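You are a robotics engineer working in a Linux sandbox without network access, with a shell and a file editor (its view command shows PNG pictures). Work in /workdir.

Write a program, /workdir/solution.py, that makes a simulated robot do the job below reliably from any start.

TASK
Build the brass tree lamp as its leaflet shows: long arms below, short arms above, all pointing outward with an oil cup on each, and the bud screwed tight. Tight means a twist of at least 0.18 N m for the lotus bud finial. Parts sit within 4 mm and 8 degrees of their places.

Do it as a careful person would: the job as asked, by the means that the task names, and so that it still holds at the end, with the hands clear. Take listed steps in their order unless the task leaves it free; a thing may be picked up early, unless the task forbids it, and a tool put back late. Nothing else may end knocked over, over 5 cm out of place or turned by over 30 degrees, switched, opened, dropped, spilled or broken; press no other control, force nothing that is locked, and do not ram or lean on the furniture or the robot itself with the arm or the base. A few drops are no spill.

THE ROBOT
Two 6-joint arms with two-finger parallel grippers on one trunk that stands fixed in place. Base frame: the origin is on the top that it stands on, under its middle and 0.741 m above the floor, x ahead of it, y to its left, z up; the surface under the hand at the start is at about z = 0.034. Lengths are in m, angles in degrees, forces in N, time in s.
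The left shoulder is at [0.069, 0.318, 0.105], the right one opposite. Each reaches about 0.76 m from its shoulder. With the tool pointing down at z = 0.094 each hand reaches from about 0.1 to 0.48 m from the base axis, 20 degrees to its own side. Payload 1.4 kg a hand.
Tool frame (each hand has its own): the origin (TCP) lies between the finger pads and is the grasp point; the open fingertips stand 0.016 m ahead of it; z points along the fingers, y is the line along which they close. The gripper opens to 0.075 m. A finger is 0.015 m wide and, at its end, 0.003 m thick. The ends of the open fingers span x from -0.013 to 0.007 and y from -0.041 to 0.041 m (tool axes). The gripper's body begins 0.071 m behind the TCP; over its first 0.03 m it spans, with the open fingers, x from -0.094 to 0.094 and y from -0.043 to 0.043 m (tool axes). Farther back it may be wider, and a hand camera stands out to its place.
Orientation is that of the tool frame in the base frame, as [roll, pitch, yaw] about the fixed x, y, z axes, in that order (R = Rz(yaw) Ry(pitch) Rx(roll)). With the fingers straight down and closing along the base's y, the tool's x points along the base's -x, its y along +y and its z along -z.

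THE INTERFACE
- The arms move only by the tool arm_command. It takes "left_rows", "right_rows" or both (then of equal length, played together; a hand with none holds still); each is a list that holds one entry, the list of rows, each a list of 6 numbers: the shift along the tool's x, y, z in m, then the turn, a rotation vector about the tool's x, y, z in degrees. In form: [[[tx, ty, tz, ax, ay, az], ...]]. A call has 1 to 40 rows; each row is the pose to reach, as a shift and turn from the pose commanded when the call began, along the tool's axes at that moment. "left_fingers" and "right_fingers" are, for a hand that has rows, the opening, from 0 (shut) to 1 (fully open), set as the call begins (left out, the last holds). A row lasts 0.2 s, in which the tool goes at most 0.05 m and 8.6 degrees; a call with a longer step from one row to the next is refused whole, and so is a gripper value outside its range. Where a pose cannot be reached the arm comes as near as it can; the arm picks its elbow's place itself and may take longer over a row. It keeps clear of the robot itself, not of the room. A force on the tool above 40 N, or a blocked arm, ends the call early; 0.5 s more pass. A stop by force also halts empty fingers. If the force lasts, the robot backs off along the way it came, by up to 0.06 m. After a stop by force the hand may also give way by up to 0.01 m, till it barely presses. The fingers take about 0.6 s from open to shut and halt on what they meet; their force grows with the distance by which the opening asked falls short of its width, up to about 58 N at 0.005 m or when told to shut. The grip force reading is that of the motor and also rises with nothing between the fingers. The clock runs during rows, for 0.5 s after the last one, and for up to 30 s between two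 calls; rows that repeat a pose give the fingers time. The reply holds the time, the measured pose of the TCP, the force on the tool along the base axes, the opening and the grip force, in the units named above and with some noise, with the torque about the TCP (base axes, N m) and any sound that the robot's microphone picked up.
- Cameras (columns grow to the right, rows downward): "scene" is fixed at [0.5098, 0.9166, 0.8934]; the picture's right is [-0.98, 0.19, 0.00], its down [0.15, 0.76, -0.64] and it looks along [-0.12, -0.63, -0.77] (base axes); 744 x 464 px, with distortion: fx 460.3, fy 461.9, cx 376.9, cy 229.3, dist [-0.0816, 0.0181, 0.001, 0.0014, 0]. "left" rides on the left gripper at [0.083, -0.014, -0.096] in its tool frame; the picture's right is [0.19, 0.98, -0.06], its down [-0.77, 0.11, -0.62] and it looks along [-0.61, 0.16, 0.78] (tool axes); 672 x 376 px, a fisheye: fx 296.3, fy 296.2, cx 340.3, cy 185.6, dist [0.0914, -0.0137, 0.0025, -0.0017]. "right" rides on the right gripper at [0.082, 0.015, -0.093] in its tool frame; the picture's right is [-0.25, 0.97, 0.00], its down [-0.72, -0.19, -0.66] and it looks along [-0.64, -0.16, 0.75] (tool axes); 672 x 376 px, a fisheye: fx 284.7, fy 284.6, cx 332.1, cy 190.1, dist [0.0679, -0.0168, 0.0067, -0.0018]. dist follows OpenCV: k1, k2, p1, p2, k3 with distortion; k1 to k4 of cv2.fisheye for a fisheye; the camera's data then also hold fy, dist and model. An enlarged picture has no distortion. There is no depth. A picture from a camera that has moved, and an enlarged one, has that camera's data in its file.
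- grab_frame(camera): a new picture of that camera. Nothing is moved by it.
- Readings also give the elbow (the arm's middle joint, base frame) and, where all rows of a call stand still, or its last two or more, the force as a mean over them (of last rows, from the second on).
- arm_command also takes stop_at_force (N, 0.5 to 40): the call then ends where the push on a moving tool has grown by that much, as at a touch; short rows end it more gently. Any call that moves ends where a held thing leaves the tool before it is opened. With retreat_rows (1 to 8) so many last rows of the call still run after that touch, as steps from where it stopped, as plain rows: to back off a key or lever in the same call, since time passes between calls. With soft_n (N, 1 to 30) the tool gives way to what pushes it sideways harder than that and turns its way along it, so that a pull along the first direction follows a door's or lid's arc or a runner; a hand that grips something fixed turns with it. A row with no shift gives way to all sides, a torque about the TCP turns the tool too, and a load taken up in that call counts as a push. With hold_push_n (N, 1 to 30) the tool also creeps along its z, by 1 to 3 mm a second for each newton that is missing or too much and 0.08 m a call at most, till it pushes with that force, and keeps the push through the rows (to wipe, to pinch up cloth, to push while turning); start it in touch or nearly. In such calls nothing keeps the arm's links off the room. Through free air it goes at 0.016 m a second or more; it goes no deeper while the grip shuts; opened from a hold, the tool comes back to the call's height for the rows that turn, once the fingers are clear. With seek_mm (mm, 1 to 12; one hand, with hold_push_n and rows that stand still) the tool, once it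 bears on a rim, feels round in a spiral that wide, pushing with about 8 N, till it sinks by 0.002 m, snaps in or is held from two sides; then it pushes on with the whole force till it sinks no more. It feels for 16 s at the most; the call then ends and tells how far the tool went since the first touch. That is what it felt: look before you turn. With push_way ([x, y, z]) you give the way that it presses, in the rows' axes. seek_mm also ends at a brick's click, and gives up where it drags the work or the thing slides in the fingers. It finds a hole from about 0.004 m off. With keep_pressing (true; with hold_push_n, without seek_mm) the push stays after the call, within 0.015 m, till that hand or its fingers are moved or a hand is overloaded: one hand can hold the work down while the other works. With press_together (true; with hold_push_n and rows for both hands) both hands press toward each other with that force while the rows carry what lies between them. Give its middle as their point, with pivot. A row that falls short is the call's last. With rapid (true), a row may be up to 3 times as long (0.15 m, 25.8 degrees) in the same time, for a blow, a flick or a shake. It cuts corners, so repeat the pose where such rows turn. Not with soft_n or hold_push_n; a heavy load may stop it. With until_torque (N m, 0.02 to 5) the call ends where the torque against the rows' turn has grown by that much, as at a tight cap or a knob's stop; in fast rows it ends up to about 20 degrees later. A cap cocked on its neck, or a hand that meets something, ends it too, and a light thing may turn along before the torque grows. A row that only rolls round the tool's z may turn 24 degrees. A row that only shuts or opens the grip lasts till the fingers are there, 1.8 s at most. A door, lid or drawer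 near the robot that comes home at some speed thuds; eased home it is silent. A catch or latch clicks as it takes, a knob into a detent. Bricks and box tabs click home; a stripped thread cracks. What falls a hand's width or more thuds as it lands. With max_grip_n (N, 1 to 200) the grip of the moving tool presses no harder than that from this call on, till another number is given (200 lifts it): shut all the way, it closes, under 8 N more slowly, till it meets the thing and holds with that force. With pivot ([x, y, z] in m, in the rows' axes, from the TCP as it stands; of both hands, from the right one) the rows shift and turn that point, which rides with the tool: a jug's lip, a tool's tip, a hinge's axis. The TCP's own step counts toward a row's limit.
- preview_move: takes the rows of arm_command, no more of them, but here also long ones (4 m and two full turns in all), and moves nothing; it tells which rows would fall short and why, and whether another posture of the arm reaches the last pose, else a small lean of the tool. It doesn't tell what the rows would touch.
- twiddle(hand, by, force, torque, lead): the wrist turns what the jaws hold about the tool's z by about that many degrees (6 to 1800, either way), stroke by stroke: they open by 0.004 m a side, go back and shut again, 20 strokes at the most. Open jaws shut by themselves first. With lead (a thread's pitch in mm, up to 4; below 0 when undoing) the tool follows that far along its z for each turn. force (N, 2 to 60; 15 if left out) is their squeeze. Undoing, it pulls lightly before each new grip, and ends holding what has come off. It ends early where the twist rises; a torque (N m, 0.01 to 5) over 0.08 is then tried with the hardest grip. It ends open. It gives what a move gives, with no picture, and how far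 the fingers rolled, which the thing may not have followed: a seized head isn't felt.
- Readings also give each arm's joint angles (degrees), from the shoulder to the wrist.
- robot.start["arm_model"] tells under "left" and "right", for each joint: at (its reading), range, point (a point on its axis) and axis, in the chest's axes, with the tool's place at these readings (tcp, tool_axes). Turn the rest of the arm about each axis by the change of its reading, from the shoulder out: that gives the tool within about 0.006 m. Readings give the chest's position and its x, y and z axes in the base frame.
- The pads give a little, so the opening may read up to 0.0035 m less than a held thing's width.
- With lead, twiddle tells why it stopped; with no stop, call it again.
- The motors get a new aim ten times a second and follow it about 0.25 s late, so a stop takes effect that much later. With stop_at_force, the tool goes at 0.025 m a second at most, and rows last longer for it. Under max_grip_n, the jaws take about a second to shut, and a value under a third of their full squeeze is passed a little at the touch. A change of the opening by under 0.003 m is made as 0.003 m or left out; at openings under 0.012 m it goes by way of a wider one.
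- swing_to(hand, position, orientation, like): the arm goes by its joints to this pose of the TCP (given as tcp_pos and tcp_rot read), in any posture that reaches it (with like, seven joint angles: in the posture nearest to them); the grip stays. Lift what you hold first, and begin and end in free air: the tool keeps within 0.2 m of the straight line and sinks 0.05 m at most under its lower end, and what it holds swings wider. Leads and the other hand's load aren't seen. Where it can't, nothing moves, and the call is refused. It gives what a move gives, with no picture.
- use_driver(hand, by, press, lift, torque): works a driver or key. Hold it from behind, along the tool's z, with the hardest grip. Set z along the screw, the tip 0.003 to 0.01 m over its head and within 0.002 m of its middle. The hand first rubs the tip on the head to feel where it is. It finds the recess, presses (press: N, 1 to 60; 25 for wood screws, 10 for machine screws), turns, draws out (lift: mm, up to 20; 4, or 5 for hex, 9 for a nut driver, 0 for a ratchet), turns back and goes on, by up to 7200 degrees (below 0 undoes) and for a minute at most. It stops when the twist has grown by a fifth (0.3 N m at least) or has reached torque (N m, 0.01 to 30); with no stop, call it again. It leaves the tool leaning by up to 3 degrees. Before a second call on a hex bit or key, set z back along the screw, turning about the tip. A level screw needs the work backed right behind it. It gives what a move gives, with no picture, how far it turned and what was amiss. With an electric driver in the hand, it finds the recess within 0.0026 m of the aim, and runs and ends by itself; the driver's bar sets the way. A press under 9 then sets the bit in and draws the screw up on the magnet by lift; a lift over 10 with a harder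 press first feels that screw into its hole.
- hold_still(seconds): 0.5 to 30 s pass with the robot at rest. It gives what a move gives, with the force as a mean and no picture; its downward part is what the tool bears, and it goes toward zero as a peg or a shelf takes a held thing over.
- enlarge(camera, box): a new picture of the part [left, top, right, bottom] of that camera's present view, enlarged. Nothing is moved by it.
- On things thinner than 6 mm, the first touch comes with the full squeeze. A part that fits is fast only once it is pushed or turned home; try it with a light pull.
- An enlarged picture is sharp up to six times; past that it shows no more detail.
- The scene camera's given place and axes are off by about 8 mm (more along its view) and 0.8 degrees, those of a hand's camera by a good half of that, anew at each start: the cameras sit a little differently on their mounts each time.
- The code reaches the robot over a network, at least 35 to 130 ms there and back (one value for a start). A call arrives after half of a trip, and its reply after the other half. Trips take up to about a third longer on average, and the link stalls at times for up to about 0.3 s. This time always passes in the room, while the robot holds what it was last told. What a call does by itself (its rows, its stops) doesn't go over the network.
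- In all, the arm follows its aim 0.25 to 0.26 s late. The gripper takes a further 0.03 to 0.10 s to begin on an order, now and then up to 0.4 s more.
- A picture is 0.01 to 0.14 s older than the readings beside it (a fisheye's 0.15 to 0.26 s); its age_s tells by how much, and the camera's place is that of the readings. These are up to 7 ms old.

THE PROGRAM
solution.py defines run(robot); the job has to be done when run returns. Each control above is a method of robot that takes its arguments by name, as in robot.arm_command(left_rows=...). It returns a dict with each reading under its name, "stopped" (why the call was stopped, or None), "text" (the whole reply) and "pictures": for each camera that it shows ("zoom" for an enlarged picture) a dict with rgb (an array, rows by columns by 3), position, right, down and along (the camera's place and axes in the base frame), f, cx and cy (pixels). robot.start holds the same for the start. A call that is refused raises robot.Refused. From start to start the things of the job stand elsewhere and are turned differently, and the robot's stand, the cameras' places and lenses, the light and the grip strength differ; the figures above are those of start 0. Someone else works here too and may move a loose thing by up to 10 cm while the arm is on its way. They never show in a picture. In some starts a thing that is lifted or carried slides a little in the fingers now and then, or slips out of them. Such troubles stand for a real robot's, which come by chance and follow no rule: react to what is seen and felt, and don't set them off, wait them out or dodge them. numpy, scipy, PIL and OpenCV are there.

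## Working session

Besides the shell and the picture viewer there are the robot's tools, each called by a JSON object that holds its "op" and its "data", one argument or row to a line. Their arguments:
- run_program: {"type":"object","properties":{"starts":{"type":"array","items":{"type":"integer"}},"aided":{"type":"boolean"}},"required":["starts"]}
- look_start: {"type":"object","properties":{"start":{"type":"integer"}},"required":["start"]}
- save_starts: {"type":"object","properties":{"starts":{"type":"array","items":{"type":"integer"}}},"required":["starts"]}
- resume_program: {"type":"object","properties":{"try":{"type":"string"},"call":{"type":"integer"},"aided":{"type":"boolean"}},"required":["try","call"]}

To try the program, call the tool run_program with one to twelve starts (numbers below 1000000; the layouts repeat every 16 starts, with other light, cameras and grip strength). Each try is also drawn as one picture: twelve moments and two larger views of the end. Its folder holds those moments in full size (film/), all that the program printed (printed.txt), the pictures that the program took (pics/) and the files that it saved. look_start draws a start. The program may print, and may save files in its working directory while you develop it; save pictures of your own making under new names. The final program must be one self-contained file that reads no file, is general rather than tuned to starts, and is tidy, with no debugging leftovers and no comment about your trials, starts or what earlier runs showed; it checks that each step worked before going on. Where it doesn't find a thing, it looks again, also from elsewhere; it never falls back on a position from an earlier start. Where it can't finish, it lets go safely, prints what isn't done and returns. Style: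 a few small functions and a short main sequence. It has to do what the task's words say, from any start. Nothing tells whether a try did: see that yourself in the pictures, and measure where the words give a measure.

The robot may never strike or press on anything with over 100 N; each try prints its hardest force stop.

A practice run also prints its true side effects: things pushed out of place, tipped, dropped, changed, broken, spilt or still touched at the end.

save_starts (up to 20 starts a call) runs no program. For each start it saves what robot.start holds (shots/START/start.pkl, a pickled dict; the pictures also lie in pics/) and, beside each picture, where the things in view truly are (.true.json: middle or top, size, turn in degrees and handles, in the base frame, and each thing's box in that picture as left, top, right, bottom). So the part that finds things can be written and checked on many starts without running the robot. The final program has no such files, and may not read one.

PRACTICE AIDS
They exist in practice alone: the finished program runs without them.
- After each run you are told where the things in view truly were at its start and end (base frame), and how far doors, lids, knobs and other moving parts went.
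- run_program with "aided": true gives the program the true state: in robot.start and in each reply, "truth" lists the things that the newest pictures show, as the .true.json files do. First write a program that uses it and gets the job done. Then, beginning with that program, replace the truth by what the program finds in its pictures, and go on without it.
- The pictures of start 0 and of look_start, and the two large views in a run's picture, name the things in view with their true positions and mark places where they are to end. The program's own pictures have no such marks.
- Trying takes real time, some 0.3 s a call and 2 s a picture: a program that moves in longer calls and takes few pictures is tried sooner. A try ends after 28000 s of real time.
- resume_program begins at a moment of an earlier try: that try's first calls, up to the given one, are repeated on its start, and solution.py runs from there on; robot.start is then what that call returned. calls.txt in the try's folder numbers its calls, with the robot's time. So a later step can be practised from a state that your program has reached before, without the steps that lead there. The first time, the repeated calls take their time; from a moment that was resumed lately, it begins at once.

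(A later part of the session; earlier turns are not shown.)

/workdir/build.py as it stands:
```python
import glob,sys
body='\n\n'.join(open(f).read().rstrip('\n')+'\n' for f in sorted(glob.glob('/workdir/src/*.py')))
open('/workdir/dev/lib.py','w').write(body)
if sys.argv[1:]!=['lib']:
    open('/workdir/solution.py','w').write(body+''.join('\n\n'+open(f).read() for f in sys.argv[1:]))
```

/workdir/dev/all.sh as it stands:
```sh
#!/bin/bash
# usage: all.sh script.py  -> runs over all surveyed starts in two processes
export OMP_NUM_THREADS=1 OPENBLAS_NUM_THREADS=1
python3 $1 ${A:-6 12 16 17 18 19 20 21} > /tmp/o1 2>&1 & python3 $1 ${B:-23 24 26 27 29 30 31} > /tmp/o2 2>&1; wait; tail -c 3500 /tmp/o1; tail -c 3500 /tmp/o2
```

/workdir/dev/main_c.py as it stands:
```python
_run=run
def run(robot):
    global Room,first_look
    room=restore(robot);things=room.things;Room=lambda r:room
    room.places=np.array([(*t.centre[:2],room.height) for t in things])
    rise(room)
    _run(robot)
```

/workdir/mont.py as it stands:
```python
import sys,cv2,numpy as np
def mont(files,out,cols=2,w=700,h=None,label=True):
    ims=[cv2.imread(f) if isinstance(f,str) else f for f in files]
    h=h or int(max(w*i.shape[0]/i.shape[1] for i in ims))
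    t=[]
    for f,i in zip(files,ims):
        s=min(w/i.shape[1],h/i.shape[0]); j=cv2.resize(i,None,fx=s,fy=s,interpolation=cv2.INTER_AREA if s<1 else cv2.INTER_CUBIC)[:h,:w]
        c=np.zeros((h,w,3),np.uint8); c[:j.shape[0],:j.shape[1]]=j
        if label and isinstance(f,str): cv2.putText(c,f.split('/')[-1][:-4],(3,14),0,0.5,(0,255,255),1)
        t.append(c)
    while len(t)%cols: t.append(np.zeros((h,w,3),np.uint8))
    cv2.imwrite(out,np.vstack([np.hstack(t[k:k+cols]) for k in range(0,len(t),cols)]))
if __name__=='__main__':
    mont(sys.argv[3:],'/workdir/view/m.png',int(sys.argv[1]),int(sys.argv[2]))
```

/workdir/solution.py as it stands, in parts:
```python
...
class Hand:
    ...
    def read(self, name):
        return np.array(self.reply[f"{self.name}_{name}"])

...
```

{"op": "run_program", "data": {
  "starts": [64,66,68,69,75,102],
  "aided": true
}}

```text
start 64: the program ran to its end; ended at 0 s after 1 calls; force stops 0; side effects: none; picture: runs/052_start64/film.png
truly, at the start (base frame, m): lamp foot middle [0.319, 0.349, 0.085], turned 19.0 degrees; large cross middle [0.415, 0.595, 0.009], turned 20.0 degrees; long lamp arm middle [0.628, 0.572, 0.006], turned 69.0 degrees; oil cup middle [0.475, 0.224, 0.014], turned -151.0 degrees; long lamp arm middle [0.616, 0.156, 0.006], turned 148.0 degrees; oil cup middle [0.417, 0.186, 0.014], turned -111.0 degrees; long lamp arm middle [0.745, 0.245, 0.006], turned -116.0 degrees; oil cup middle [0.373, 0.519, 0.014], turned -30.0 degrees; long lamp arm middle [0.513, 0.407, 0.006], turned -26.0 degrees; oil cup middle [0.437, 0.307, 0.014], turned 30.0 degrees; small cross middle [0.526, -0.016, 0.009], turned 84.0 degrees; short lamp arm middle [0.536, 0.101, 0.006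], turned -119.0 degrees; oil cup middle [0.358, 0.135, 0.014], turned 150.0 degrees; short lamp arm middle [0.417, 0.088, 0.006], turned -34.0 degrees; oil cup middle [0.207, 0.055, 0.014], turned -95.0 degrees; short lamp arm middle [0.218, -0.166, 0.006], turned 58.0 degrees
truly, at the end (base frame, m): lamp foot middle [0.319, 0.349, 0.085], turned 19.0 degrees; large cross middle [0.415, 0.595, 0.009], turned 20.0 degrees; long lamp arm middle [0.628, 0.572, 0.006], turned 69.0 degrees; oil cup middle [0.475, 0.224, 0.014], turned -151.0 degrees; long lamp arm middle [0.616, 0.156, 0.006], turned 148.0 degrees; oil cup middle [0.417, 0.186, 0.014], turned -111.0 degrees; long lamp arm middle [0.745, 0.245, 0.006], turned -116.0 degrees; oil cup middle [0.373, 0.519, 0.014], turned -30.0 degrees; long lamp arm middle [0.513, 0.407, 0.006], turned -26.0 degrees; oil cup middle [0.437, 0.307, 0.014], turned 30.0 degrees; small cross middle [0.526, -0.016, 0.009], turned 84.0 degrees; short lamp arm middle [0.536, 0.101, 0.006], turned -119.0 degrees; oil cup middle [0.358, 0.135, 0.014], turned 150.0 degrees; short lamp arm middle [0.417, 0.088, 0.006], turned -34.0 degrees; oil cup middle [0.207, 0.055, 0.014], turned -95.0 degrees; short lamp arm middle [0.218, -0.166, 0.006], turned 58.0 degrees

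start 66: the program ran to its end; ended at 0 s after 1 calls; force stops 0; side effects: none; picture: runs/052_start66/film.png
truly, at the start (base frame, m): lamp foot middle [0.367, 0.165, 0.081], turned 154.0 degrees; large cross middle [0.414, 0.357, 0.002], turned -107.0 degrees; long lamp arm middle [0.748, 0.378, -0.002], turned 165.0 degrees; oil cup middle [0.564, 0.579, 0.006], turned -90.0 degrees; long lamp arm middle [0.253, 0.416, -0.002], turned -170.0 degrees; oil cup middle [0.38, 0.523, 0.006], turned 87.0 degrees; long lamp arm middle [0.57, 0.509, -0.002], turned 76.0 degrees; oil cup middle [0.523, 0.365, 0.006], turned -96.0 degrees; long lamp arm middle [0.476, 0.229, -0.002], turned 38.0 degrees; oil cup middle [0.142, 0.234, 0.006], turned 69.0 degrees; small cross middle [0.293, 0.305, 0.002], turned 55.0 degrees; short lamp arm middle [0.544, 0.009, -0.001], turned 147.0 degrees; oil cup middle [0.114, 0.098, 0.006], turned -27.0 degrees; short lamp arm middle [0.505, 0.125, -0.001], turned -39.0 degrees; oil cup middle [0.073, -0.14, 0.006], turned 115.0 degrees; short lamp arm middle [0.359, -0.186, -0.001], turned 169.0 degrees
truly, at the end (base frame, m): lamp foot middle [0.367, 0.165, 0.081], turned 154.0 degrees; large cross middle [0.414, 0.357, 0.002], turned -107.0 degrees; long lamp arm middle [0.748, 0.378, -0.002], turned 165.0 degrees; oil cup middle [0.564, 0.579, 0.006], turned -90.0 degrees; long lamp arm middle [0.253, 0.416, -0.002], turned -170.0 degrees; oil cup middle [0.38, 0.523, 0.006], turned 87.0 degrees; long lamp arm middle [0.57, 0.509, -0.002], turned 76.0 degrees; oil cup middle [0.523, 0.365, 0.006], turned -96.0 degrees; long lamp arm middle [0.476, 0.229, -0.002], turned 38.0 degrees; oil cup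 middle [0.142, 0.234, 0.006], turned 69.0 degrees; small cross middle [0.293, 0.305, 0.002], turned 55.0 degrees; short lamp arm middle [0.544, 0.009, -0.001], turned 147.0 degrees; oil cup middle [0.114, 0.098, 0.006], turned -27.0 degrees; short lamp arm middle [0.505, 0.125, -0.001], turned -39.0 degrees; oil cup middle [0.073, -0.14, 0.006], turned 115.0 degrees; short lamp arm middle [0.359, -0.186, -0.001], turned 169.0 degrees

start 68: the program ran to its end; ended at 0 s after 1 calls; force stops 0; side effects: none; picture: runs/052_start68/film.png
truly, at the start (base frame, m): lamp foot middle [0.304, 0.093, 0.089], turned -100.0 degrees; large cross middle [0.324, -0.034, 0.002], turned -67.0 degrees; long lamp arm middle [0.338, 0.197, -0.001], turned -169.0 degrees; oil cup middle [0.214, 0.495, 0.007], turned 126.0 degrees; long lamp arm middle [0.207, 0.177, -0.001], turned -73.0 degrees; oil cup middle [0.113, 0.061, 0.007], turned -30.0 degrees; long lamp arm middle [0.529, 0.215, -0.001], turned 11.0 degrees; oil cup middle [0.563, 0.289, 0.007], turned -138.0 degrees; long lamp arm middle [0.205, 0.348, -0.001], turned 12.0 degrees; oil cup middle [0.219, 0.39, 0.007], turned 13.0 degrees; small cross middle [0.5, 0.5, 0.002], turned 10.0 degrees; short lamp arm middle [0.404, -0.334, -0.001], turned 123.0 degrees; oil cup middle [0.508, 0.06, 0.007], turned 9.0 degrees; short lamp arm middle [0.443, -0.125, 0.028], turned 3.0 degrees; oil cup middle [0.278, -0.23, 0.007], turned -9.0 degrees; short lamp arm middle [0.306, -0.117, -0.001], turned 1.0 degrees
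truly, at the end (base frame, m): lamp foot middle [0.304, 0.093, 0.089], turned -100.0 degrees; large cross middle [0.324, -0.034, 0.002], turned -67.0 degrees; long lamp arm middle [0.338, 0.197, -0.001], turned -169.0 degrees; oil cup middle [0.214, 0.495, 0.007], turned 126.0 degrees; long lamp arm middle [0.207, 0.177, -0.001], turned -73.0 degrees; oil cup middle [0.113, 0.061, 0.007], turned -30.0 degrees; long lamp arm middle [0.529, 0.215, -0.001], turned 11.0 degrees; oil cup middle [0.563, 0.289, 0.007], turned -138.0 degrees; long lamp arm middle [0.205, 0.348, -0.001], turned 12.0 degrees; oil cup middle [0.219, 0.39, 0.007], turned 13.0 degrees; small cross middle [0.5, 0.5, 0.002], turned 10.0 degrees; short lamp arm middle [0.404, -0.334, -0.001], turned 123.0 degrees; oil cup middle [0.508, 0.06, 0.007], turned 9.0 degrees; short lamp arm middle [0.443, -0.125, 0.028], turned 3.0 degrees; oil cup middle [0.278, -0.23, 0.007], turned -9.0 degrees; short lamp arm middle [0.306, -0.117, -0.001], turned 1.0 degrees

start 69: the program ran to its end; ended at 0 s after 1 calls; force stops 0; side effects: none; picture: runs/052_start69/film.png
truly, at the start (base frame, m): lamp foot middle [0.36, 0.15, 0.078], turned -143.0 degrees; large cross middle [0.563, 0.406, 0.003], turned 148.0 degrees; long lamp arm middle [0.555, 0.337, 0.0], turned 52.0 degrees; oil cup middle [0.768, 0.348, 0.007], turned 174.0 degrees; long lamp arm middle [0.451, 0.197, 0.0], turned 137.0 degrees; oil cup middle [0.428, 0.344, 0.007], turned 118.0 degrees; long lamp arm middle [0.6, 0.516, 0.0], turned 177.0 degrees; oil cup middle [0.181, 0.267, 0.007], turned -123.0 degrees; long lamp arm middle [0.518, 0.079, 0.0], turned -112.0 degrees; oil cup middle [0.705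, 0.44, 0.007], turned -16.0 degrees; small cross middle [0.078, 0.167, 0.003], turned 140.0 degrees; short lamp arm middle [0.451, -0.055, 0.0], turned -111.0 degrees; oil cup middle [0.156, 0.031, 0.007], turned 94.0 degrees; short lamp arm middle [0.377, -0.165, 0.0], turned 167.0 degrees; oil cup middle [0.352, -0.022, 0.007], turned -33.0 degrees; short lamp arm middle [0.287, -0.214, 0.0], turned 62.0 degrees
truly, at the end (base frame, m): lamp foot middle [0.36, 0.15, 0.078], turned -143.0 degrees; large cross middle [0.563, 0.406, 0.003], turned 148.0 degrees; long lamp arm middle [0.555, 0.337, 0.0], turned 52.0 degrees; oil cup middle [0.768, 0.348, 0.007], turned 174.0 degrees; long lamp arm middle [0.451, 0.197, 0.0], turned 137.0 degrees; oil cup middle [0.428, 0.344, 0.007], turned 118.0 degrees; long lamp arm middle [0.6, 0.516, 0.0], turned 177.0 degrees; oil cup middle [0.181, 0.267, 0.007], turned -123.0 degrees; long lamp arm middle [0.518, 0.079, 0.0], turned -112.0 degrees; oil cup middle [0.705, 0.44, 0.007], turned -16.0 degrees; small cross middle [0.078, 0.167, 0.003], turned 140.0 degrees; short lamp arm middle [0.451, -0.055, 0.0], turned -111.0 degrees; oil cup middle [0.156, 0.031, 0.007], turned 94.0 degrees; short lamp arm middle [0.377, -0.165, 0.0], turned 167.0 degrees; oil cup middle [0.352, -0.022, 0.007], turned -33.0 degrees; short lamp arm middle [0.287, -0.214, 0.0], turned 62.0 degrees

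start 75: the program ran to its end; ended at 0 s after 1 calls; force stops 0; side effects: none; picture: runs/052_start75/film.png
truly, at the start (base frame, m): lamp foot middle [0.362, 0.18, 0.083], turned -122.0 degrees; large cross middle [0.651, 0.536, 0.002], turned -57.0 degrees; long lamp arm middle [0.624, 0.344, 0.022], turned 17.0 degrees; oil cup middle [0.579, 0.431, 0.007], turned -113.0 degrees; long lamp arm middle [0.611, 0.096, -0.002], turned 72.0 degrees; oil cup middle [0.504, 0.253, 0.007], turned -25.0 degrees; long lamp arm middle [0.503, 0.122, -0.002], turned -137.0 degrees; oil cup middle [0.472, 0.328, 0.007], turned -164.0 degrees; long lamp arm middle [0.543, 0.537, -0.002], turned 26.0 degrees; oil cup middle [0.162, 0.184, 0.007], turned -149.0 degrees; small cross middle [0.296, 0.369, 0.002], turned 114.0 degrees; short lamp arm middle [0.066, -0.113, -0.001], turned -4.0 degrees; oil cup middle [0.142, 0.102, 0.007], turned -156.0 degrees; short lamp arm middle [0.31, -0.138, -0.001], turned -41.0 degrees; oil cup middle [0.491, 0.017, 0.007], turned 90.0 degrees; short lamp arm middle [0.186, -0.024, -0.001], turned -131.0 degrees
truly, at the end (base frame, m): lamp foot middle [0.362, 0.18, 0.083], turned -122.0 degrees; large cross middle [0.651, 0.536, 0.002], turned -57.0 degrees; long lamp arm middle [0.624, 0.344, 0.022], turned 17.0 degrees; oil cup middle [0.579, 0.431, 0.007], turned -113.0 degrees; long lamp arm middle [0.611, 0.096, -0.002], turned 72.0 degrees; oil cup middle [0.504, 0.253, 0.007], turned -25.0 degrees; long lamp arm middle [0.503, 0.122, -0.002], turned -137.0 degrees; oil cup middle [0.472, 0.328, 0.007], turned -164.0 degrees; long lamp arm middle [0.543, 0.537, -0.002], turned 26.0 degrees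; oil cup middle [0.162, 0.184, 0.007], turned -149.0 degrees; small cross middle [0.296, 0.369, 0.002], turned 114.0 degrees; short lamp arm middle [0.066, -0.113, -0.001], turned -4.0 degrees; oil cup middle [0.142, 0.102, 0.007], turned -156.0 degrees; short lamp arm middle [0.31, -0.138, -0.001], turned -41.0 degrees; oil cup middle [0.491, 0.017, 0.007], turned 90.0 degrees; short lamp arm middle [0.186, -0.024, -0.001], turned -131.0 degrees

start 102: the program ran to its end; ended at 0 s after 1 calls; force stops 0; side effects: none; picture: runs/052_start102/film.png
truly, at the start (base frame, m): lamp foot middle [0.257, 0.356, 0.085], turned 64.0 degrees; large cross middle [0.472, 0.185, 0.004], turned -3.0 degrees; long lamp arm middle [0.514, 0.472, 0.001], turned -81.0 degrees; oil cup middle [0.56, 0.334, 0.009], turned 103.0 degrees; long lamp arm middle [0.824, 0.425, 0.001], turned -100.0 degrees; oil cup middle [0.41, 0.221, 0.009], turned -64.0 degrees; long lamp arm middle [0.581, 0.249, 0.024], turned -23.0 degrees; oil cup middle [0.575, 0.565, 0.009], turned 162.0 degrees; long lamp arm middle [0.547, 0.065, 0.001], turned -58.0 degrees; oil cup middle [0.743, 0.464, 0.009], turned -140.0 degrees; small cross middle [0.368, 0.455, 0.004], turned -130.0 degrees; short lamp arm middle [0.212, 0.19, 0.001], turned 174.0 degrees; oil cup middle [0.395, 0.068, 0.009], turned -39.0 degrees; short lamp arm middle [0.412, -0.107, 0.001], turned 113.0 degrees; oil cup middle [0.151, 0.241, 0.009], turned -114.0 degrees; short lamp arm middle [0.169, -0.025, 0.001], turned -130.0 degrees
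truly, at the end (base frame, m): lamp foot middle [0.257, 0.356, 0.085], turned 64.0 degrees; large cross middle [0.472, 0.185, 0.004], turned -3.0 degrees; long lamp arm middle [0.514, 0.472, 0.001], turned -81.0 degrees; oil cup middle [0.56, 0.334, 0.009], turned 103.0 degrees; long lamp arm middle [0.824, 0.425, 0.001], turned -100.0 degrees; oil cup middle [0.41, 0.221, 0.009], turned -64.0 degrees; long lamp arm middle [0.581, 0.249, 0.024], turned -23.0 degrees; oil cup middle [0.575, 0.565, 0.009], turned 162.0 degrees; long lamp arm middle [0.547, 0.065, 0.001], turned -58.0 degrees; oil cup middle [0.743, 0.464, 0.009], turned -140.0 degrees; small cross middle [0.368, 0.455, 0.004], turned -130.0 degrees; short lamp arm middle [0.212, 0.19, 0.001], turned 174.0 degrees; oil cup middle [0.395, 0.068, 0.009], turned -39.0 degrees; short lamp arm middle [0.412, -0.107, 0.001], turned 113.0 degrees; oil cup middle [0.151, 0.241, 0.009], turned -114.0 degrees; short lamp arm middle [0.169, -0.025, 0.001], turned -130.0 degrees
```

```bash
cd /workdir; python3 build.py dev/prelude.py dev/trace.py; python3 mont.py 3 660 runs/052_*/leaf.png
```

```text
(no output)
```

View /workdir/view/m.png

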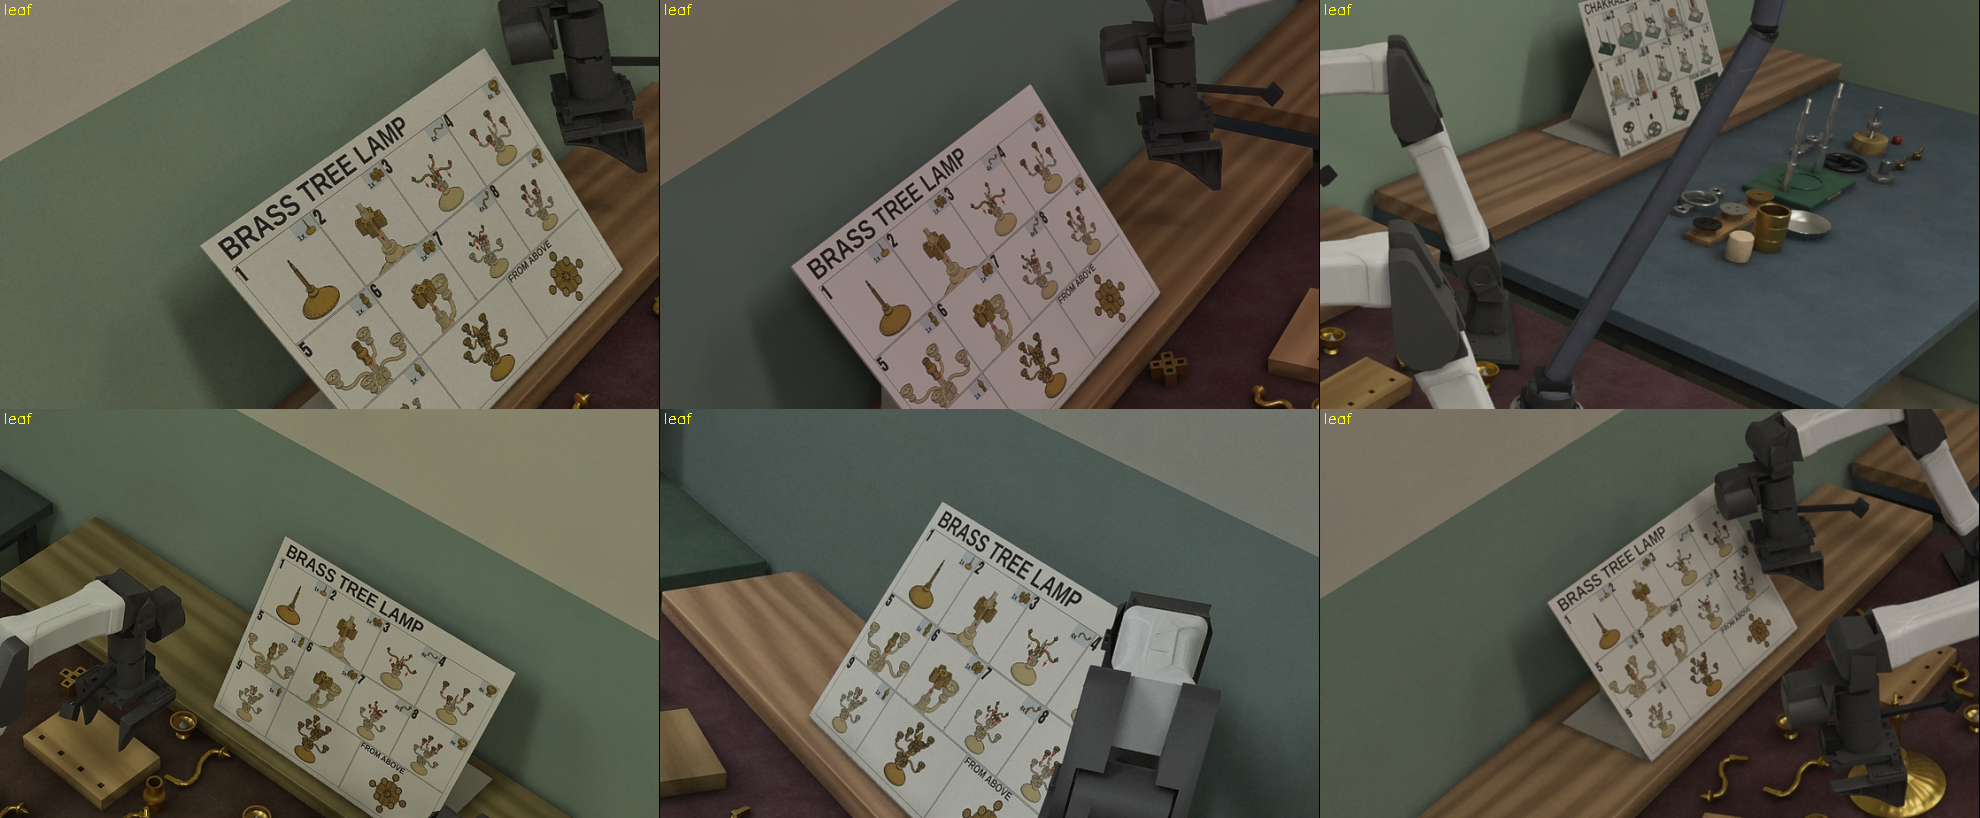

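```bash
cd /workdir; python3 build.py dev/prelude.py dev/trace.py dev/main_c.py; cd dev; A=29 B=31 timeout 575 ./all.sh dry.py; cd ..; python3 build.py dev/prelude.py dev/trace.py; mkdir -p src_053; cp src/*.py src_053/
```

```text
The lamp is built, and the bud bore 0.40 N m.
== 29 cpu 273 calls 556 rows 4364 {'pick': 21, 'hand_over': 12, 'insert': 20, 'put_down': 1, 'drag': 1} {}
The lamp is built, and the bud bore 0.40 N m.
== 31 cpu 265 calls 506 rows 3908 {'pick': 20, 'hand_over': 8, 'insert': 20, 'put_down': 0, 'drag': 1} {}
```

{"op": "run_program", "data": {
  "starts": [90,60,61,78,63]
}}

```text
start 90: the program ran to its end; ended at 2263 s after 1112 calls; force stops 0; side effects: none; picture: runs/053_start90/film.png
truly, at the start (base frame, m): lamp foot middle [0.411, -0.083, 0.085], turned 39.0 degrees; large cross middle [0.532, -0.149, 0.003], turned -84.0 degrees; long lamp arm middle [0.188, 0.267, -0.001], turned -48.0 degrees; oil cup middle [-0.002, -0.111, 0.008], turned 41.0 degrees; long lamp arm middle [0.365, 0.234, -0.001], turned -63.0 degrees; oil cup middle [0.243, -0.018, 0.008], turned -128.0 degrees; long lamp arm middle [0.163, -0.177, -0.001], turned -173.0 degrees; oil cup middle [0.097, 0.025, 0.008], turned -125.0 degrees; long lamp arm middle [0.48, 0.084, -0.001], turned -20.0 degrees; oil cup middle [0.171, 0.03, 0.008], turned 140.0 degrees; small cross middle [0.285, -0.322, 0.003], turned -118.0 degrees; short lamp arm middle [0.227, -0.262, -0.001], turned 62.0 degrees; oil cup middle [0.353, -0.286, 0.008], turned -109.0 degrees; short lamp arm middle [0.682, -0.249, -0.001], turned 169.0 degrees; short lamp arm middle [0.435, -0.331, -0.001], turned 48.0 degrees; oil cup middle [0.045, 0.137, 0.008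], turned -48.0 degrees
truly, at the end (base frame, m): lamp foot middle [0.412, -0.088, 0.085], turned 40.0 degrees; large cross middle [0.413, -0.088, 0.069], turned -50.0 degrees; long lamp arm middle [0.37, -0.037, 0.089], turned 130.0 degrees; oil cup middle [0.418, -0.015, 0.206], turned -21.0 degrees; long lamp arm middle [0.464, -0.045, 0.089], turned 40.0 degrees; oil cup middle [0.498, -0.018, 0.122], turned -64.0 degrees; long lamp arm middle [0.361, -0.131, 0.089], turned -140.0 degrees; oil cup middle [0.339, -0.083, 0.206], turned -25.0 degrees; long lamp arm middle [0.455, -0.14, 0.089], turned -50.0 degrees; oil cup middle [0.407, -0.162, 0.206], turned 45.0 degrees; small cross middle [0.412, -0.088, 0.152], turned 175.0 degrees; short lamp arm middle [0.46, -0.092, 0.172], turned -5.0 degrees; oil cup middle [0.328, -0.158, 0.122], turned -102.0 degrees; short lamp arm middle [0.409, -0.136, 0.172], turned -95.0 degrees; oil cup middle [0.483, -0.173, 0.122], turned 173.0 degrees; short lamp arm middle [0.365, -0.084, 0.172], turned 175.0 degrees
The lamp is built, and the bud bore 0.35 N m.

start 60: the program ran to its end; ended at 2398 s after 1187 calls; force stops 0; side effects: none; picture: runs/053_start60/film.png
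truly, at the start (base frame, m): lamp foot middle [0.364, -0.12, 0.081], turned -91.0 degrees; large cross middle [0.202, -0.001, 0.002], turned 71.0 degrees; long lamp arm middle [0.332, 0.089, -0.001], turned 124.0 degrees; oil cup middle [0.255, -0.293, 0.007], turned 46.0 degrees; long lamp arm middle [0.271, 0.218, -0.001], turned 16.0 degrees; oil cup middle [0.25, 0.068, 0.007], turned 64.0 degrees; long lamp arm middle [0.349, 0.017, -0.001], turned 17.0 degrees; oil cup middle [0.025, 0.152, 0.007], turned -152.0 degrees; long lamp arm middle [0.519, -0.079, -0.001], turned 115.0 degrees; oil cup middle [0.129, 0.064, 0.007], turned -118.0 degrees; small cross middle [0.153, -0.153, 0.002], turned -99.0 degrees; short lamp arm middle [0.227, -0.107, 0.0], turned 155.0 degrees; oil cup middle [0.329, -0.304, 0.007], turned 108.0 degrees; short lamp arm middle [0.303, -0.387, 0.0], turned 112.0 degrees; oil cup middle [0.488, -0.198, 0.007], turned 150.0 degrees; short lamp arm middle [0.178, -0.424, 0.0], turned 47.0 degrees
truly, at the end (base frame, m): lamp foot middle [0.363, -0.125, 0.081], turned -92.0 degrees; large cross middle [0.363, -0.125, 0.066], turned -3.0 degrees; long lamp arm middle [0.299, -0.122, 0.085], turned 177.0 degrees; oil cup middle [0.316, -0.073, 0.197], turned 64.0 degrees; long lamp arm middle [0.427, -0.128, 0.085], turned -3.0 degrees; oil cup middle [0.468, -0.13, 0.117], turned 60.0 degrees; long lamp arm middle [0.366, -0.061, 0.085], turned 87.0 degrees; oil cup middle [0.311, -0.172, 0.197], turned 62.0 degrees; long lamp arm middle [0.36, -0.189, 0.085], turned -93.0 degrees; oil cup middle [0.41, -0.177, 0.197], turned 134.0 degrees; small cross middle [0.363, -0.125, 0.145], turned -48.0 degrees; short lamp arm middle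 [0.397, -0.094, 0.165], turned 42.0 degrees; oil cup middle [0.415, -0.077, 0.197], turned 89.0 degrees; short lamp arm middle [0.333, -0.091, 0.165], turned 132.0 degrees; oil cup middle [0.358, -0.23, 0.117], turned 145.0 degrees; short lamp arm middle [0.329, -0.155, 0.165], turned -138.0 degrees
The lamp is built, and the bud bore 0.36 N m.

start 61: the program ran to its end; ended at 2363 s after 1185 calls; force stops 0; side effects: none; picture: runs/053_start61/film.png
truly, at the start (base frame, m): lamp foot middle [0.385, 0.166, 0.086], turned -130.0 degrees; large cross middle [0.732, 0.472, 0.004], turned 21.0 degrees; long lamp arm middle [0.562, 0.44, 0.001], turned -22.0 degrees; oil cup middle [0.412, 0.428, 0.009], turned -88.0 degrees; long lamp arm middle [0.516, 0.133, 0.001], turned -41.0 degrees; oil cup middle [0.149, 0.229, 0.009], turned -153.0 degrees; long lamp arm middle [0.373, 0.383, 0.001], turned 6.0 degrees; oil cup middle [0.615, 0.063, 0.009], turned -104.0 degrees; long lamp arm middle [0.559, 0.236, 0.001], turned 87.0 degrees; oil cup middle [0.464, 0.554, 0.009], turned -12.0 degrees; small cross middle [0.578, 0.548, 0.004], turned -149.0 degrees; short lamp arm middle [0.389, -0.143, 0.001], turned -178.0 degrees; oil cup middle [0.478, 0.053, 0.009], turned -91.0 degrees; short lamp arm middle [0.269, -0.219, 0.001], turned -133.0 degrees; oil cup middle [0.116, 0.177, 0.009], turned -161.0 degrees; short lamp arm middle [0.431, 0.007, 0.001], turned -42.0 degrees
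truly, at the end (base frame, m): lamp foot middle [0.387, 0.169, 0.086], turned -131.0 degrees; large cross middle [0.387, 0.169, 0.071], turned -43.0 degrees; long lamp arm middle [0.433, 0.218, 0.09], turned 47.0 degrees; oil cup middle [0.307, 0.244, 0.124], turned 169.0 degrees; long lamp arm middle [0.436, 0.124, 0.09], turned -43.0 degrees; oil cup middle [0.383, 0.243, 0.207], turned 146.0 degrees; long lamp arm middle [0.341, 0.121, 0.09], turned -133.0 degrees; oil cup middle [0.462, 0.25, 0.123], turned -48.0 degrees; long lamp arm middle [0.338, 0.215, 0.09], turned 137.0 degrees; oil cup middle [0.467, 0.094, 0.123], turned -44.0 degrees; small cross middle [0.387, 0.169, 0.153], turned -177.0 degrees; short lamp arm middle [0.385, 0.217, 0.173], turned 93.0 degrees; oil cup middle [0.312, 0.089, 0.123], turned -109.0 degrees; short lamp arm middle [0.39, 0.122, 0.173], turned -87.0 degrees; oil cup middle [0.315, 0.166, 0.207], turned 140.0 degrees; short lamp arm middle [0.435, 0.172, 0.173], turned 3.0 degrees
The lamp is built, and the bud bore 0.34 N m.

start 78: the program ran to its end; ended at 2758 s after 1411 calls; force stops 0; side effects: none; picture: runs/053_start78/film.png
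truly, at the start (base frame, m): lamp foot middle [0.396, 0.252, 0.086], turned 103.0 degrees; large cross middle [0.15, 0.358, 0.002], turned -168.0 degrees; long lamp arm middle [0.454, 0.407, 0.023], turned 175.0 degrees; oil cup middle [0.298, 0.441, 0.007], turned 139.0 degrees; long lamp arm middle [0.488, 0.651, -0.002], turned 26.0 degrees; oil cup middle [0.176, 0.457, 0.007], turned -118.0 degrees; long lamp arm middle [0.254, 0.642, -0.002], turned -172.0 degrees; oil cup middle [0.319, 0.522, 0.007], turned 55.0 degrees; long lamp arm middle [0.563, 0.503, -0.002], turned -85.0 degrees; oil cup middle [0.374, 0.124, 0.007], turned 26.0 degrees; small cross middle [0.242, 0.364, 0.002], turned 25.0 degrees; short lamp arm middle [0.122, -0.078, -0.002], turned 26.0 degrees; oil cup middle [0.262, 0.082, 0.007], turned -14.0 degrees; short lamp arm middle [0.256, -0.212, -0.002], turned -11.0 degrees; oil cup middle [0.045, 0.147, 0.007], turned -67.0 degrees; short lamp arm middle [0.524, 0.229, -0.002], turned 105.0 degrees
truly, at the end (base frame, m): lamp foot middle [0.405, 0.255, 0.086], turned 102.0 degrees; large cross middle [0.405, 0.256, 0.07], turned -81.0 degrees; long lamp arm middle [0.337, 0.245, 0.09], turned -171.0 degrees; oil cup middle [0.447, 0.319, 0.212], turned 54.0 degrees; long lamp arm middle [0.395, 0.324, 0.09], turned 99.0 degrees; oil cup middle [0.363, 0.193, 0.212], turned 129.0 degrees; long lamp arm middle [0.473, 0.266, 0.09], turned 9.0 degrees; oil cup middle [0.468, 0.214, 0.212], turned 54.0 degrees; long lamp arm middle [0.415, 0.187, 0.09], turned -81.0 degrees; oil cup middle [0.421, 0.143, 0.125], turned 8.0 degrees; small cross middle [0.405, 0.256, 0.156], turned 57.0 degrees; oil cup middle [0.293, 0.239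, 0.125], turned 22.0 degrees; short lamp arm middle [0.446, 0.229, 0.176], turned -33.0 degrees; oil cup middle [0.342, 0.297, 0.212], turned -95.0 degrees; short lamp arm middle [0.364, 0.283, 0.176], turned 147.0 degrees; oil cup middle [0.388, 0.368, 0.125], turned 121.0 degrees
Setback: the spacer slipped from the fingers
Setback: the long arm slipped from the fingers
Setback: the long arm slipped from the fingers
Setback: the long arm is not on its seat
Setback: the short arm slipped from the fingers
The lamp is built, and the bud bore 0.35 N m.

start 63: the simulator could not run this start; take another
```

```bash
cd /workdir; ls; ls runs | tail -8; df -h /workdir | tail -1; free -m | head -2; cat build.py
```

```text
build.py
cache
dev
mont.py
pics
runs
shots
solution.py
src
src_030
src_038
src_040
src_041
src_042
src_043
src_049
src_051
src_053
start0
view
052_start68
052_start69
052_start75
053_start60
053_start61
053_start63
053_start78
053_start90
/dev/vda        252G  7.4G   74G  10% /
               total        used        free      shared  buff/cache   available
Mem:            3983         357        3067          13         802        3626
import glob,sys
body='\n\n'.join(open(f).read().rstrip('\n')+'\n' for f in sorted(glob.glob('/workdir/src/*.py')))
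open('/workdir/dev/lib.py','w').write(body)
if sys.argv[1:]!=['lib']:
    open('/workdir/solution.py','w').write(body+''.join('\n\n'+open(f).read() for f in sys.argv[1:]))
```

```bash
cd /workdir; cat dev/story.sh; for s in 60 61 78 90; do echo == $s; ls runs/053_start$s | head -20 | tr '\n' ' '; echo; tail -5 runs/053_start$s/printed.txt | cut -c1-220; done
```

```text
#!/bin/bash
# compact story of a traced run
for d in "$@"; do echo "== $d"; grep -v -e '  glide' -e '  fingers' -e '  fit' -e '  TEXT' -e '  rake' -e '  tip' $( [ -d /workdir/runs/$d ] && echo /workdir/runs/$d || echo $d )/log.txt | awk '{$1="";print}' | sed 's/ WORK \([0-9]*\).*/|\1/; s/long arm/LA/; s/short arm/SA/; s/large cross/LX/; s/small cross/SX/; s/ left/ L/; s/ right/ R/; s/hand_over.*/ho/; s/SETBACK the /!!/; s/SETBACK /!!/; s/insert \(.\).*/ins\1/; s/pick \(.\) /\1:/' | cut -c1-60 | tr '\n' ',' | sed 's/, /,/g;s/,|/ |/g'; echo; done
== 60
calls.txt film film.png fit1.pkl fit10.pkl fit100.pkl fit101.pkl fit102.pkl fit103.pkl fit104.pkl fit105.pkl fit106.pkl fit107.pkl fit108.pkl fit109.pkl fit11.pkl fit110.pkl fit111.pkl fit112.pkl fit113.pkl 
The lamp is built, and the bud bore 0.36 N m.
== 61
calls.txt film film.png fit1.pkl fit10.pkl fit100.pkl fit101.pkl fit102.pkl fit103.pkl fit104.pkl fit105.pkl fit106.pkl fit107.pkl fit108.pkl fit109.pkl fit11.pkl fit110.pkl fit111.pkl fit112.pkl fit113.pkl 
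The lamp is built, and the bud bore 0.34 N m.
== 78
calls.txt film film.png fit1.pkl fit10.pkl fit100.pkl fit101.pkl fit102.pkl fit103.pkl fit104.pkl fit105.pkl fit106.pkl fit107.pkl fit108.pkl fit109.pkl fit11.pkl fit110.pkl fit111.pkl fit112.pkl fit113.pkl 
Setback: the long arm slipped from the fingers
Setback: the long arm slipped from the fingers
Setback: the long arm is not on its seat
Setback: the short arm slipped from the fingers
The lamp is built, and the bud bore 0.35 N m.
== 90
calls.txt film film.png fit1.pkl fit10.pkl fit100.pkl fit101.pkl fit102.pkl fit103.pkl fit104.pkl fit105.pkl fit106.pkl fit107.pkl fit108.pkl fit109.pkl fit11.pkl fit110.pkl fit111.pkl fit112.pkl fit113.pkl 
The lamp is built, and the bud bore 0.35 N m.
```

```bash
cd /workdir; diff -rq src src_053; python3 build.py; wc solution.py; grep -nE "open\(|pickle|imwrite|np\.save|np\.load|truth|import " solution.py; grep -n "print(" solution.py
```

```text
  2214  13711 108299 solution.py
2:from collections import Counter, namedtuple
3:from contextlib import suppress
4:from copy import copy
5:from functools import cache, cached_property
6:from itertools import combinations, product
7:from operator import itemgetter
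9:import cv2
10:import numpy as np
11:from numpy.linalg import inv, norm
12:from scipy import ndimage, sparse
13:from scipy.interpolate import CubicSpline
14:from scipy.linalg import block_diag
15:from scipy.sparse.csgraph import dijkstra
16:from scipy.spatial import ConvexHull, cKDTree
17:from scipy.spatial.distance import cdist
18:from scipy.spatial.transform import Rotation
2197:        print(f"Not done: {''.join(f'{n} x {kind} not fitted, ' for kind, n in left.items())}"
2200:        print(f"The lamp is built, and the bud bore {room.twist:.2f} N m.")
2211:            print(f"Setback: {setback}")
```

View /workdir/runs/053_start78/film.png

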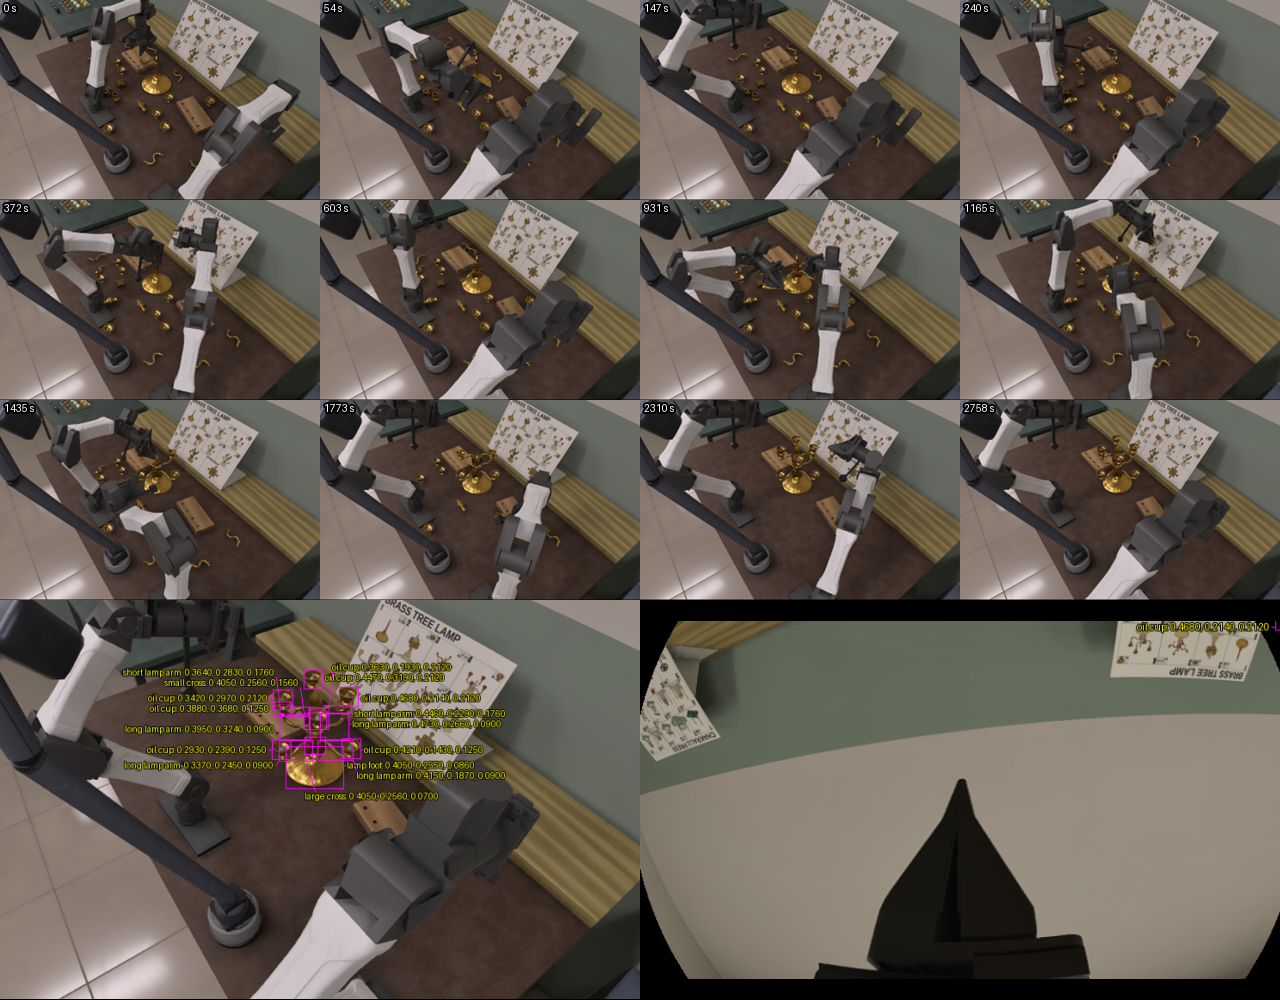

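```bash
cd /workdir; sed -n 2040,2214p solution.py
```

```text
    views = survey(room)
    room.height = calibrate(room.hands, views)
    refine_shelf(room, views)
    volume, room.shapes = Volume(room, views, table_cells(room)), make_shapes()
    find(room, views, volume, ["foot"])
    if not room.things:
        raise Setback("the lamp's foot is not to be seen")
    room.size = room.things[0].shape.size
    room.shapes = {kind: shape.sized(room.size) for kind, shape in room.shapes.items()}
    volume.value = volume.value.clip(0, WOODY) / WOODY
    find(room, views, volume, ["large block", "small block"])
    if sum(block.quality > 0.55 for block in room.blocks) < 2 and room.failures < 2:
        room.things.clear()
        raise Setback("a wooden block is not to be seen")
    find_missing(room, views, table_cells(room))
    room.places = np.array([(*thing.centre[:2], room.height) for thing in room.things])
    room.cruise = OVER_PARTS


def find_missing(room, views, cells):
    """Search the views for the parts that are missing or lost. A lost one counts till it is found."""
    lost = [thing for thing in room.loose if thing.lost]
    room.things = [thing for thing in room.things if thing not in lost]
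    if missing(room):
        find(room, views, Volume(room, views, cells), missing(room))
    for thing in lost:
        if thing.kind in missing(room):
            room.things.append(thing)


def look_about(room, middle, radius, count):
    """New pictures of the table round a place. See what has shifted there, and find missing parts."""
    cells = table_cells(room)
    cells = cells[norm((cells - middle)[:, :2], axis=1) < radius]
    hands = [hand for hand in room.hands if radius > 0.5 or hand is nearest_hand(room, middle)]
    for hand in room.hands:
        travel(room, hand, PARKED)
    views = scan(room, hands, cells, count)
    for thing in room.blocks + room.loose:
        if norm(thing.centre - middle) < radius and (chosen := best_views(thing, views, set(room.things) - {thing})):
            slide, spin = (2 * MM, 2) if thing.kind in PARTS else (8 * MM, 5)
            with suppress(Setback):
                place_anew(room, chosen, {thing: level(thing, slide, spin, 0.4 * MM, 0.2)})
    find_missing(room, views, cells)
    return views


def resting_on(room, carrier):
    return [carrier] + [t for part in room.lamp[1:] if part.seat[0] is carrier for t in resting_on(room, part)]


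def realign(room, views, carrier, marks, slide, spin):
    """Shift and turn a carrier with all that rests on it, as the views show the clearest of the marks."""
    moves = [(0.25, np.eye(4))]
    for mark in marks:
        seen = copy(mark)
        fit({seen: leeway(inv(mark.pose) @ carrier.pose, slide, slide, 0.1 * MM, 0.01, 0.01, spin)}, views)
        moves.append((seen.quality, seen.pose @ inv(mark.pose)))
    for part in resting_on(room, carrier):
        part.pose = max(moves, key=first)[1] @ part.pose


def review_lamp(room):
    """See where the lamp stands now, and whether each part is still on its seat."""
    foot = room.lamp[0]
    views = look_about(room, foot.centre, 0.2, 6)
    realign(room, views, foot, [foot], 0.04, 0.1)
    for carrier in [foot] + [part for part in room.lamp if "cross" in part.kind]:
        marks = [part for part in resting_on(room, carrier) if part.kind.endswith(("cross", "arm", "cup"))]
        realign(room, views, carrier, marks or [foot], 0.3 * MM, 12)
    foot.lost = False
    for thing in room.loose:
        thing.handy = False
    for part in room.lamp[1:]:
        if part.kind == "cup" or "arm" in part.kind:
            seen = copy(part)
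            fit({seen: level(part, MM, 1, MM, 1)}, views, set(room.things) - {part})
            part.lost |= seen.quality < 0.3 or norm((seen.centre - part.centre) * [0.5, 0.5, 1]) > 4 * MM
        if part.lost and not inspect(room, part):
            part.seat = None


def inspect(room, part):
    """Whether a close look, or else another from elsewhere, shows the part on its seat."""
    eyes = []
    for _ in range(3):
        for hand in room.hands:
            travel(room, hand, vantage(room, hand, spots(part), eyes, [hand.mate.q]))
            eyes.append((hand.pose @ hand.mount)[:3, 3])
        with suppress(Setback):
            part.pose = part.seat[0].pose @ part.seat[1]
            check_seat(room, part, part.seat)
            return True
    return False


def take_stock(room):
    """Find again whatever is not where it was thought to be."""
    for hand in room.hands:
        if hand.load and (room.failures % 3 == 0 or hand.load.kind != steps_left(room)[0].kind):
            put_down(room, hand)
    if any(thing.lost for thing in room.lamp):
        review_lamp(room)
    for thing in 2 * room.loose:
        if thing.lost and thing in room.things:
            room.things.remove(thing)
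            look_about(room, thing.centre, 0.2, 5)


def advance(room, step):
    """Make way for the step, or else bring one more of its parts to a seat."""
    if not room.held and step.kind in missing(room):
        look_about(room, room.lamp[0].centre, 2, 10)
        if step.kind not in [thing.kind for thing in room.loose]:
            raise Setback(f"no {step.kind} is to be seen")
    if not room.held and room.failures < 6 and (things := hemmed_in(room)):
        return shelve(room, things[room.failures % len(things)])
    plan = Plan(room, step, next_seats(room, step))
    if not room.held:
        if np.isinf(plan.least):
            return shelve(room, room.lamp[0])
        picks = [(*best_pick(room, thing, plan.to_go), thing) for thing in room.loose if thing.kind == step.kind]
        cost, hand, grip, width, thing = min(picks, key=first)
        if np.isinf(cost):
            return shelve(room, picks[room.failures % len(picks)][-1])
        pick(room, thing, hand, grip, width)
    deliver(room, plan)


def work(room):
    """Do the next piece of the job. Gives whether all is done."""
    if not room.things:
        first_look(room)
    take_stock(room)
    if steps := steps_left(room):
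        advance(room, steps[0])
    elif room.twist < TIGHT:
        room.twist = screw_down(room)
        room.lamp[0].lost = True
    else:
        return True
    return False


def stand_clear(room):
    """Lay down whatever is still held, and park both arms. They take turns, as one may block the other."""
    room.failures = 0
    for hand in 3 * room.hands:
        with suppress(Setback, room.robot.Refused):
            if hand.load:
                put_down(room, hand)
            travel(room, hand, PARKED)


def report(room):
    left = Counter(PARTS) - Counter(thing.kind for thing in room.lamp)
    if left or room.twist < TIGHT:
        print(f"Not done: {''.join(f'{n} x {kind} not fitted, ' for kind, n in left.items())}"
              f"the bud's twist is {room.twist:.2f} N m.")
    else:
        print(f"The lamp is built, and the bud bore {room.twist:.2f} N m.")


def run(robot):
    room = Room(robot)
    for _ in range(MOST_ROUNDS):
        try:
            if room.failures > MOST_FAILURES or work(room):
                break
            room.failures = 0
        except (Setback, robot.Refused, ValueError) as setback:
            print(f"Setback: {setback}")
            room.failures += 1
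    stand_clear(room)
    report(room)
```

```bash
cd /workdir; rm -f runs/053_*/fit*.pkl; python3 -c "import ast;ast.parse(open('solution.py').read());print('ok')"; python3 -m pyflakes solution.py 2>&1 | head; md5sum solution.py; cp solution.py solution_final_054.py.bak
```

```text
ok
python3.13: No module named pyflakes
f754b79f4c6ea93723f91d62bb846a34  solution.py
```

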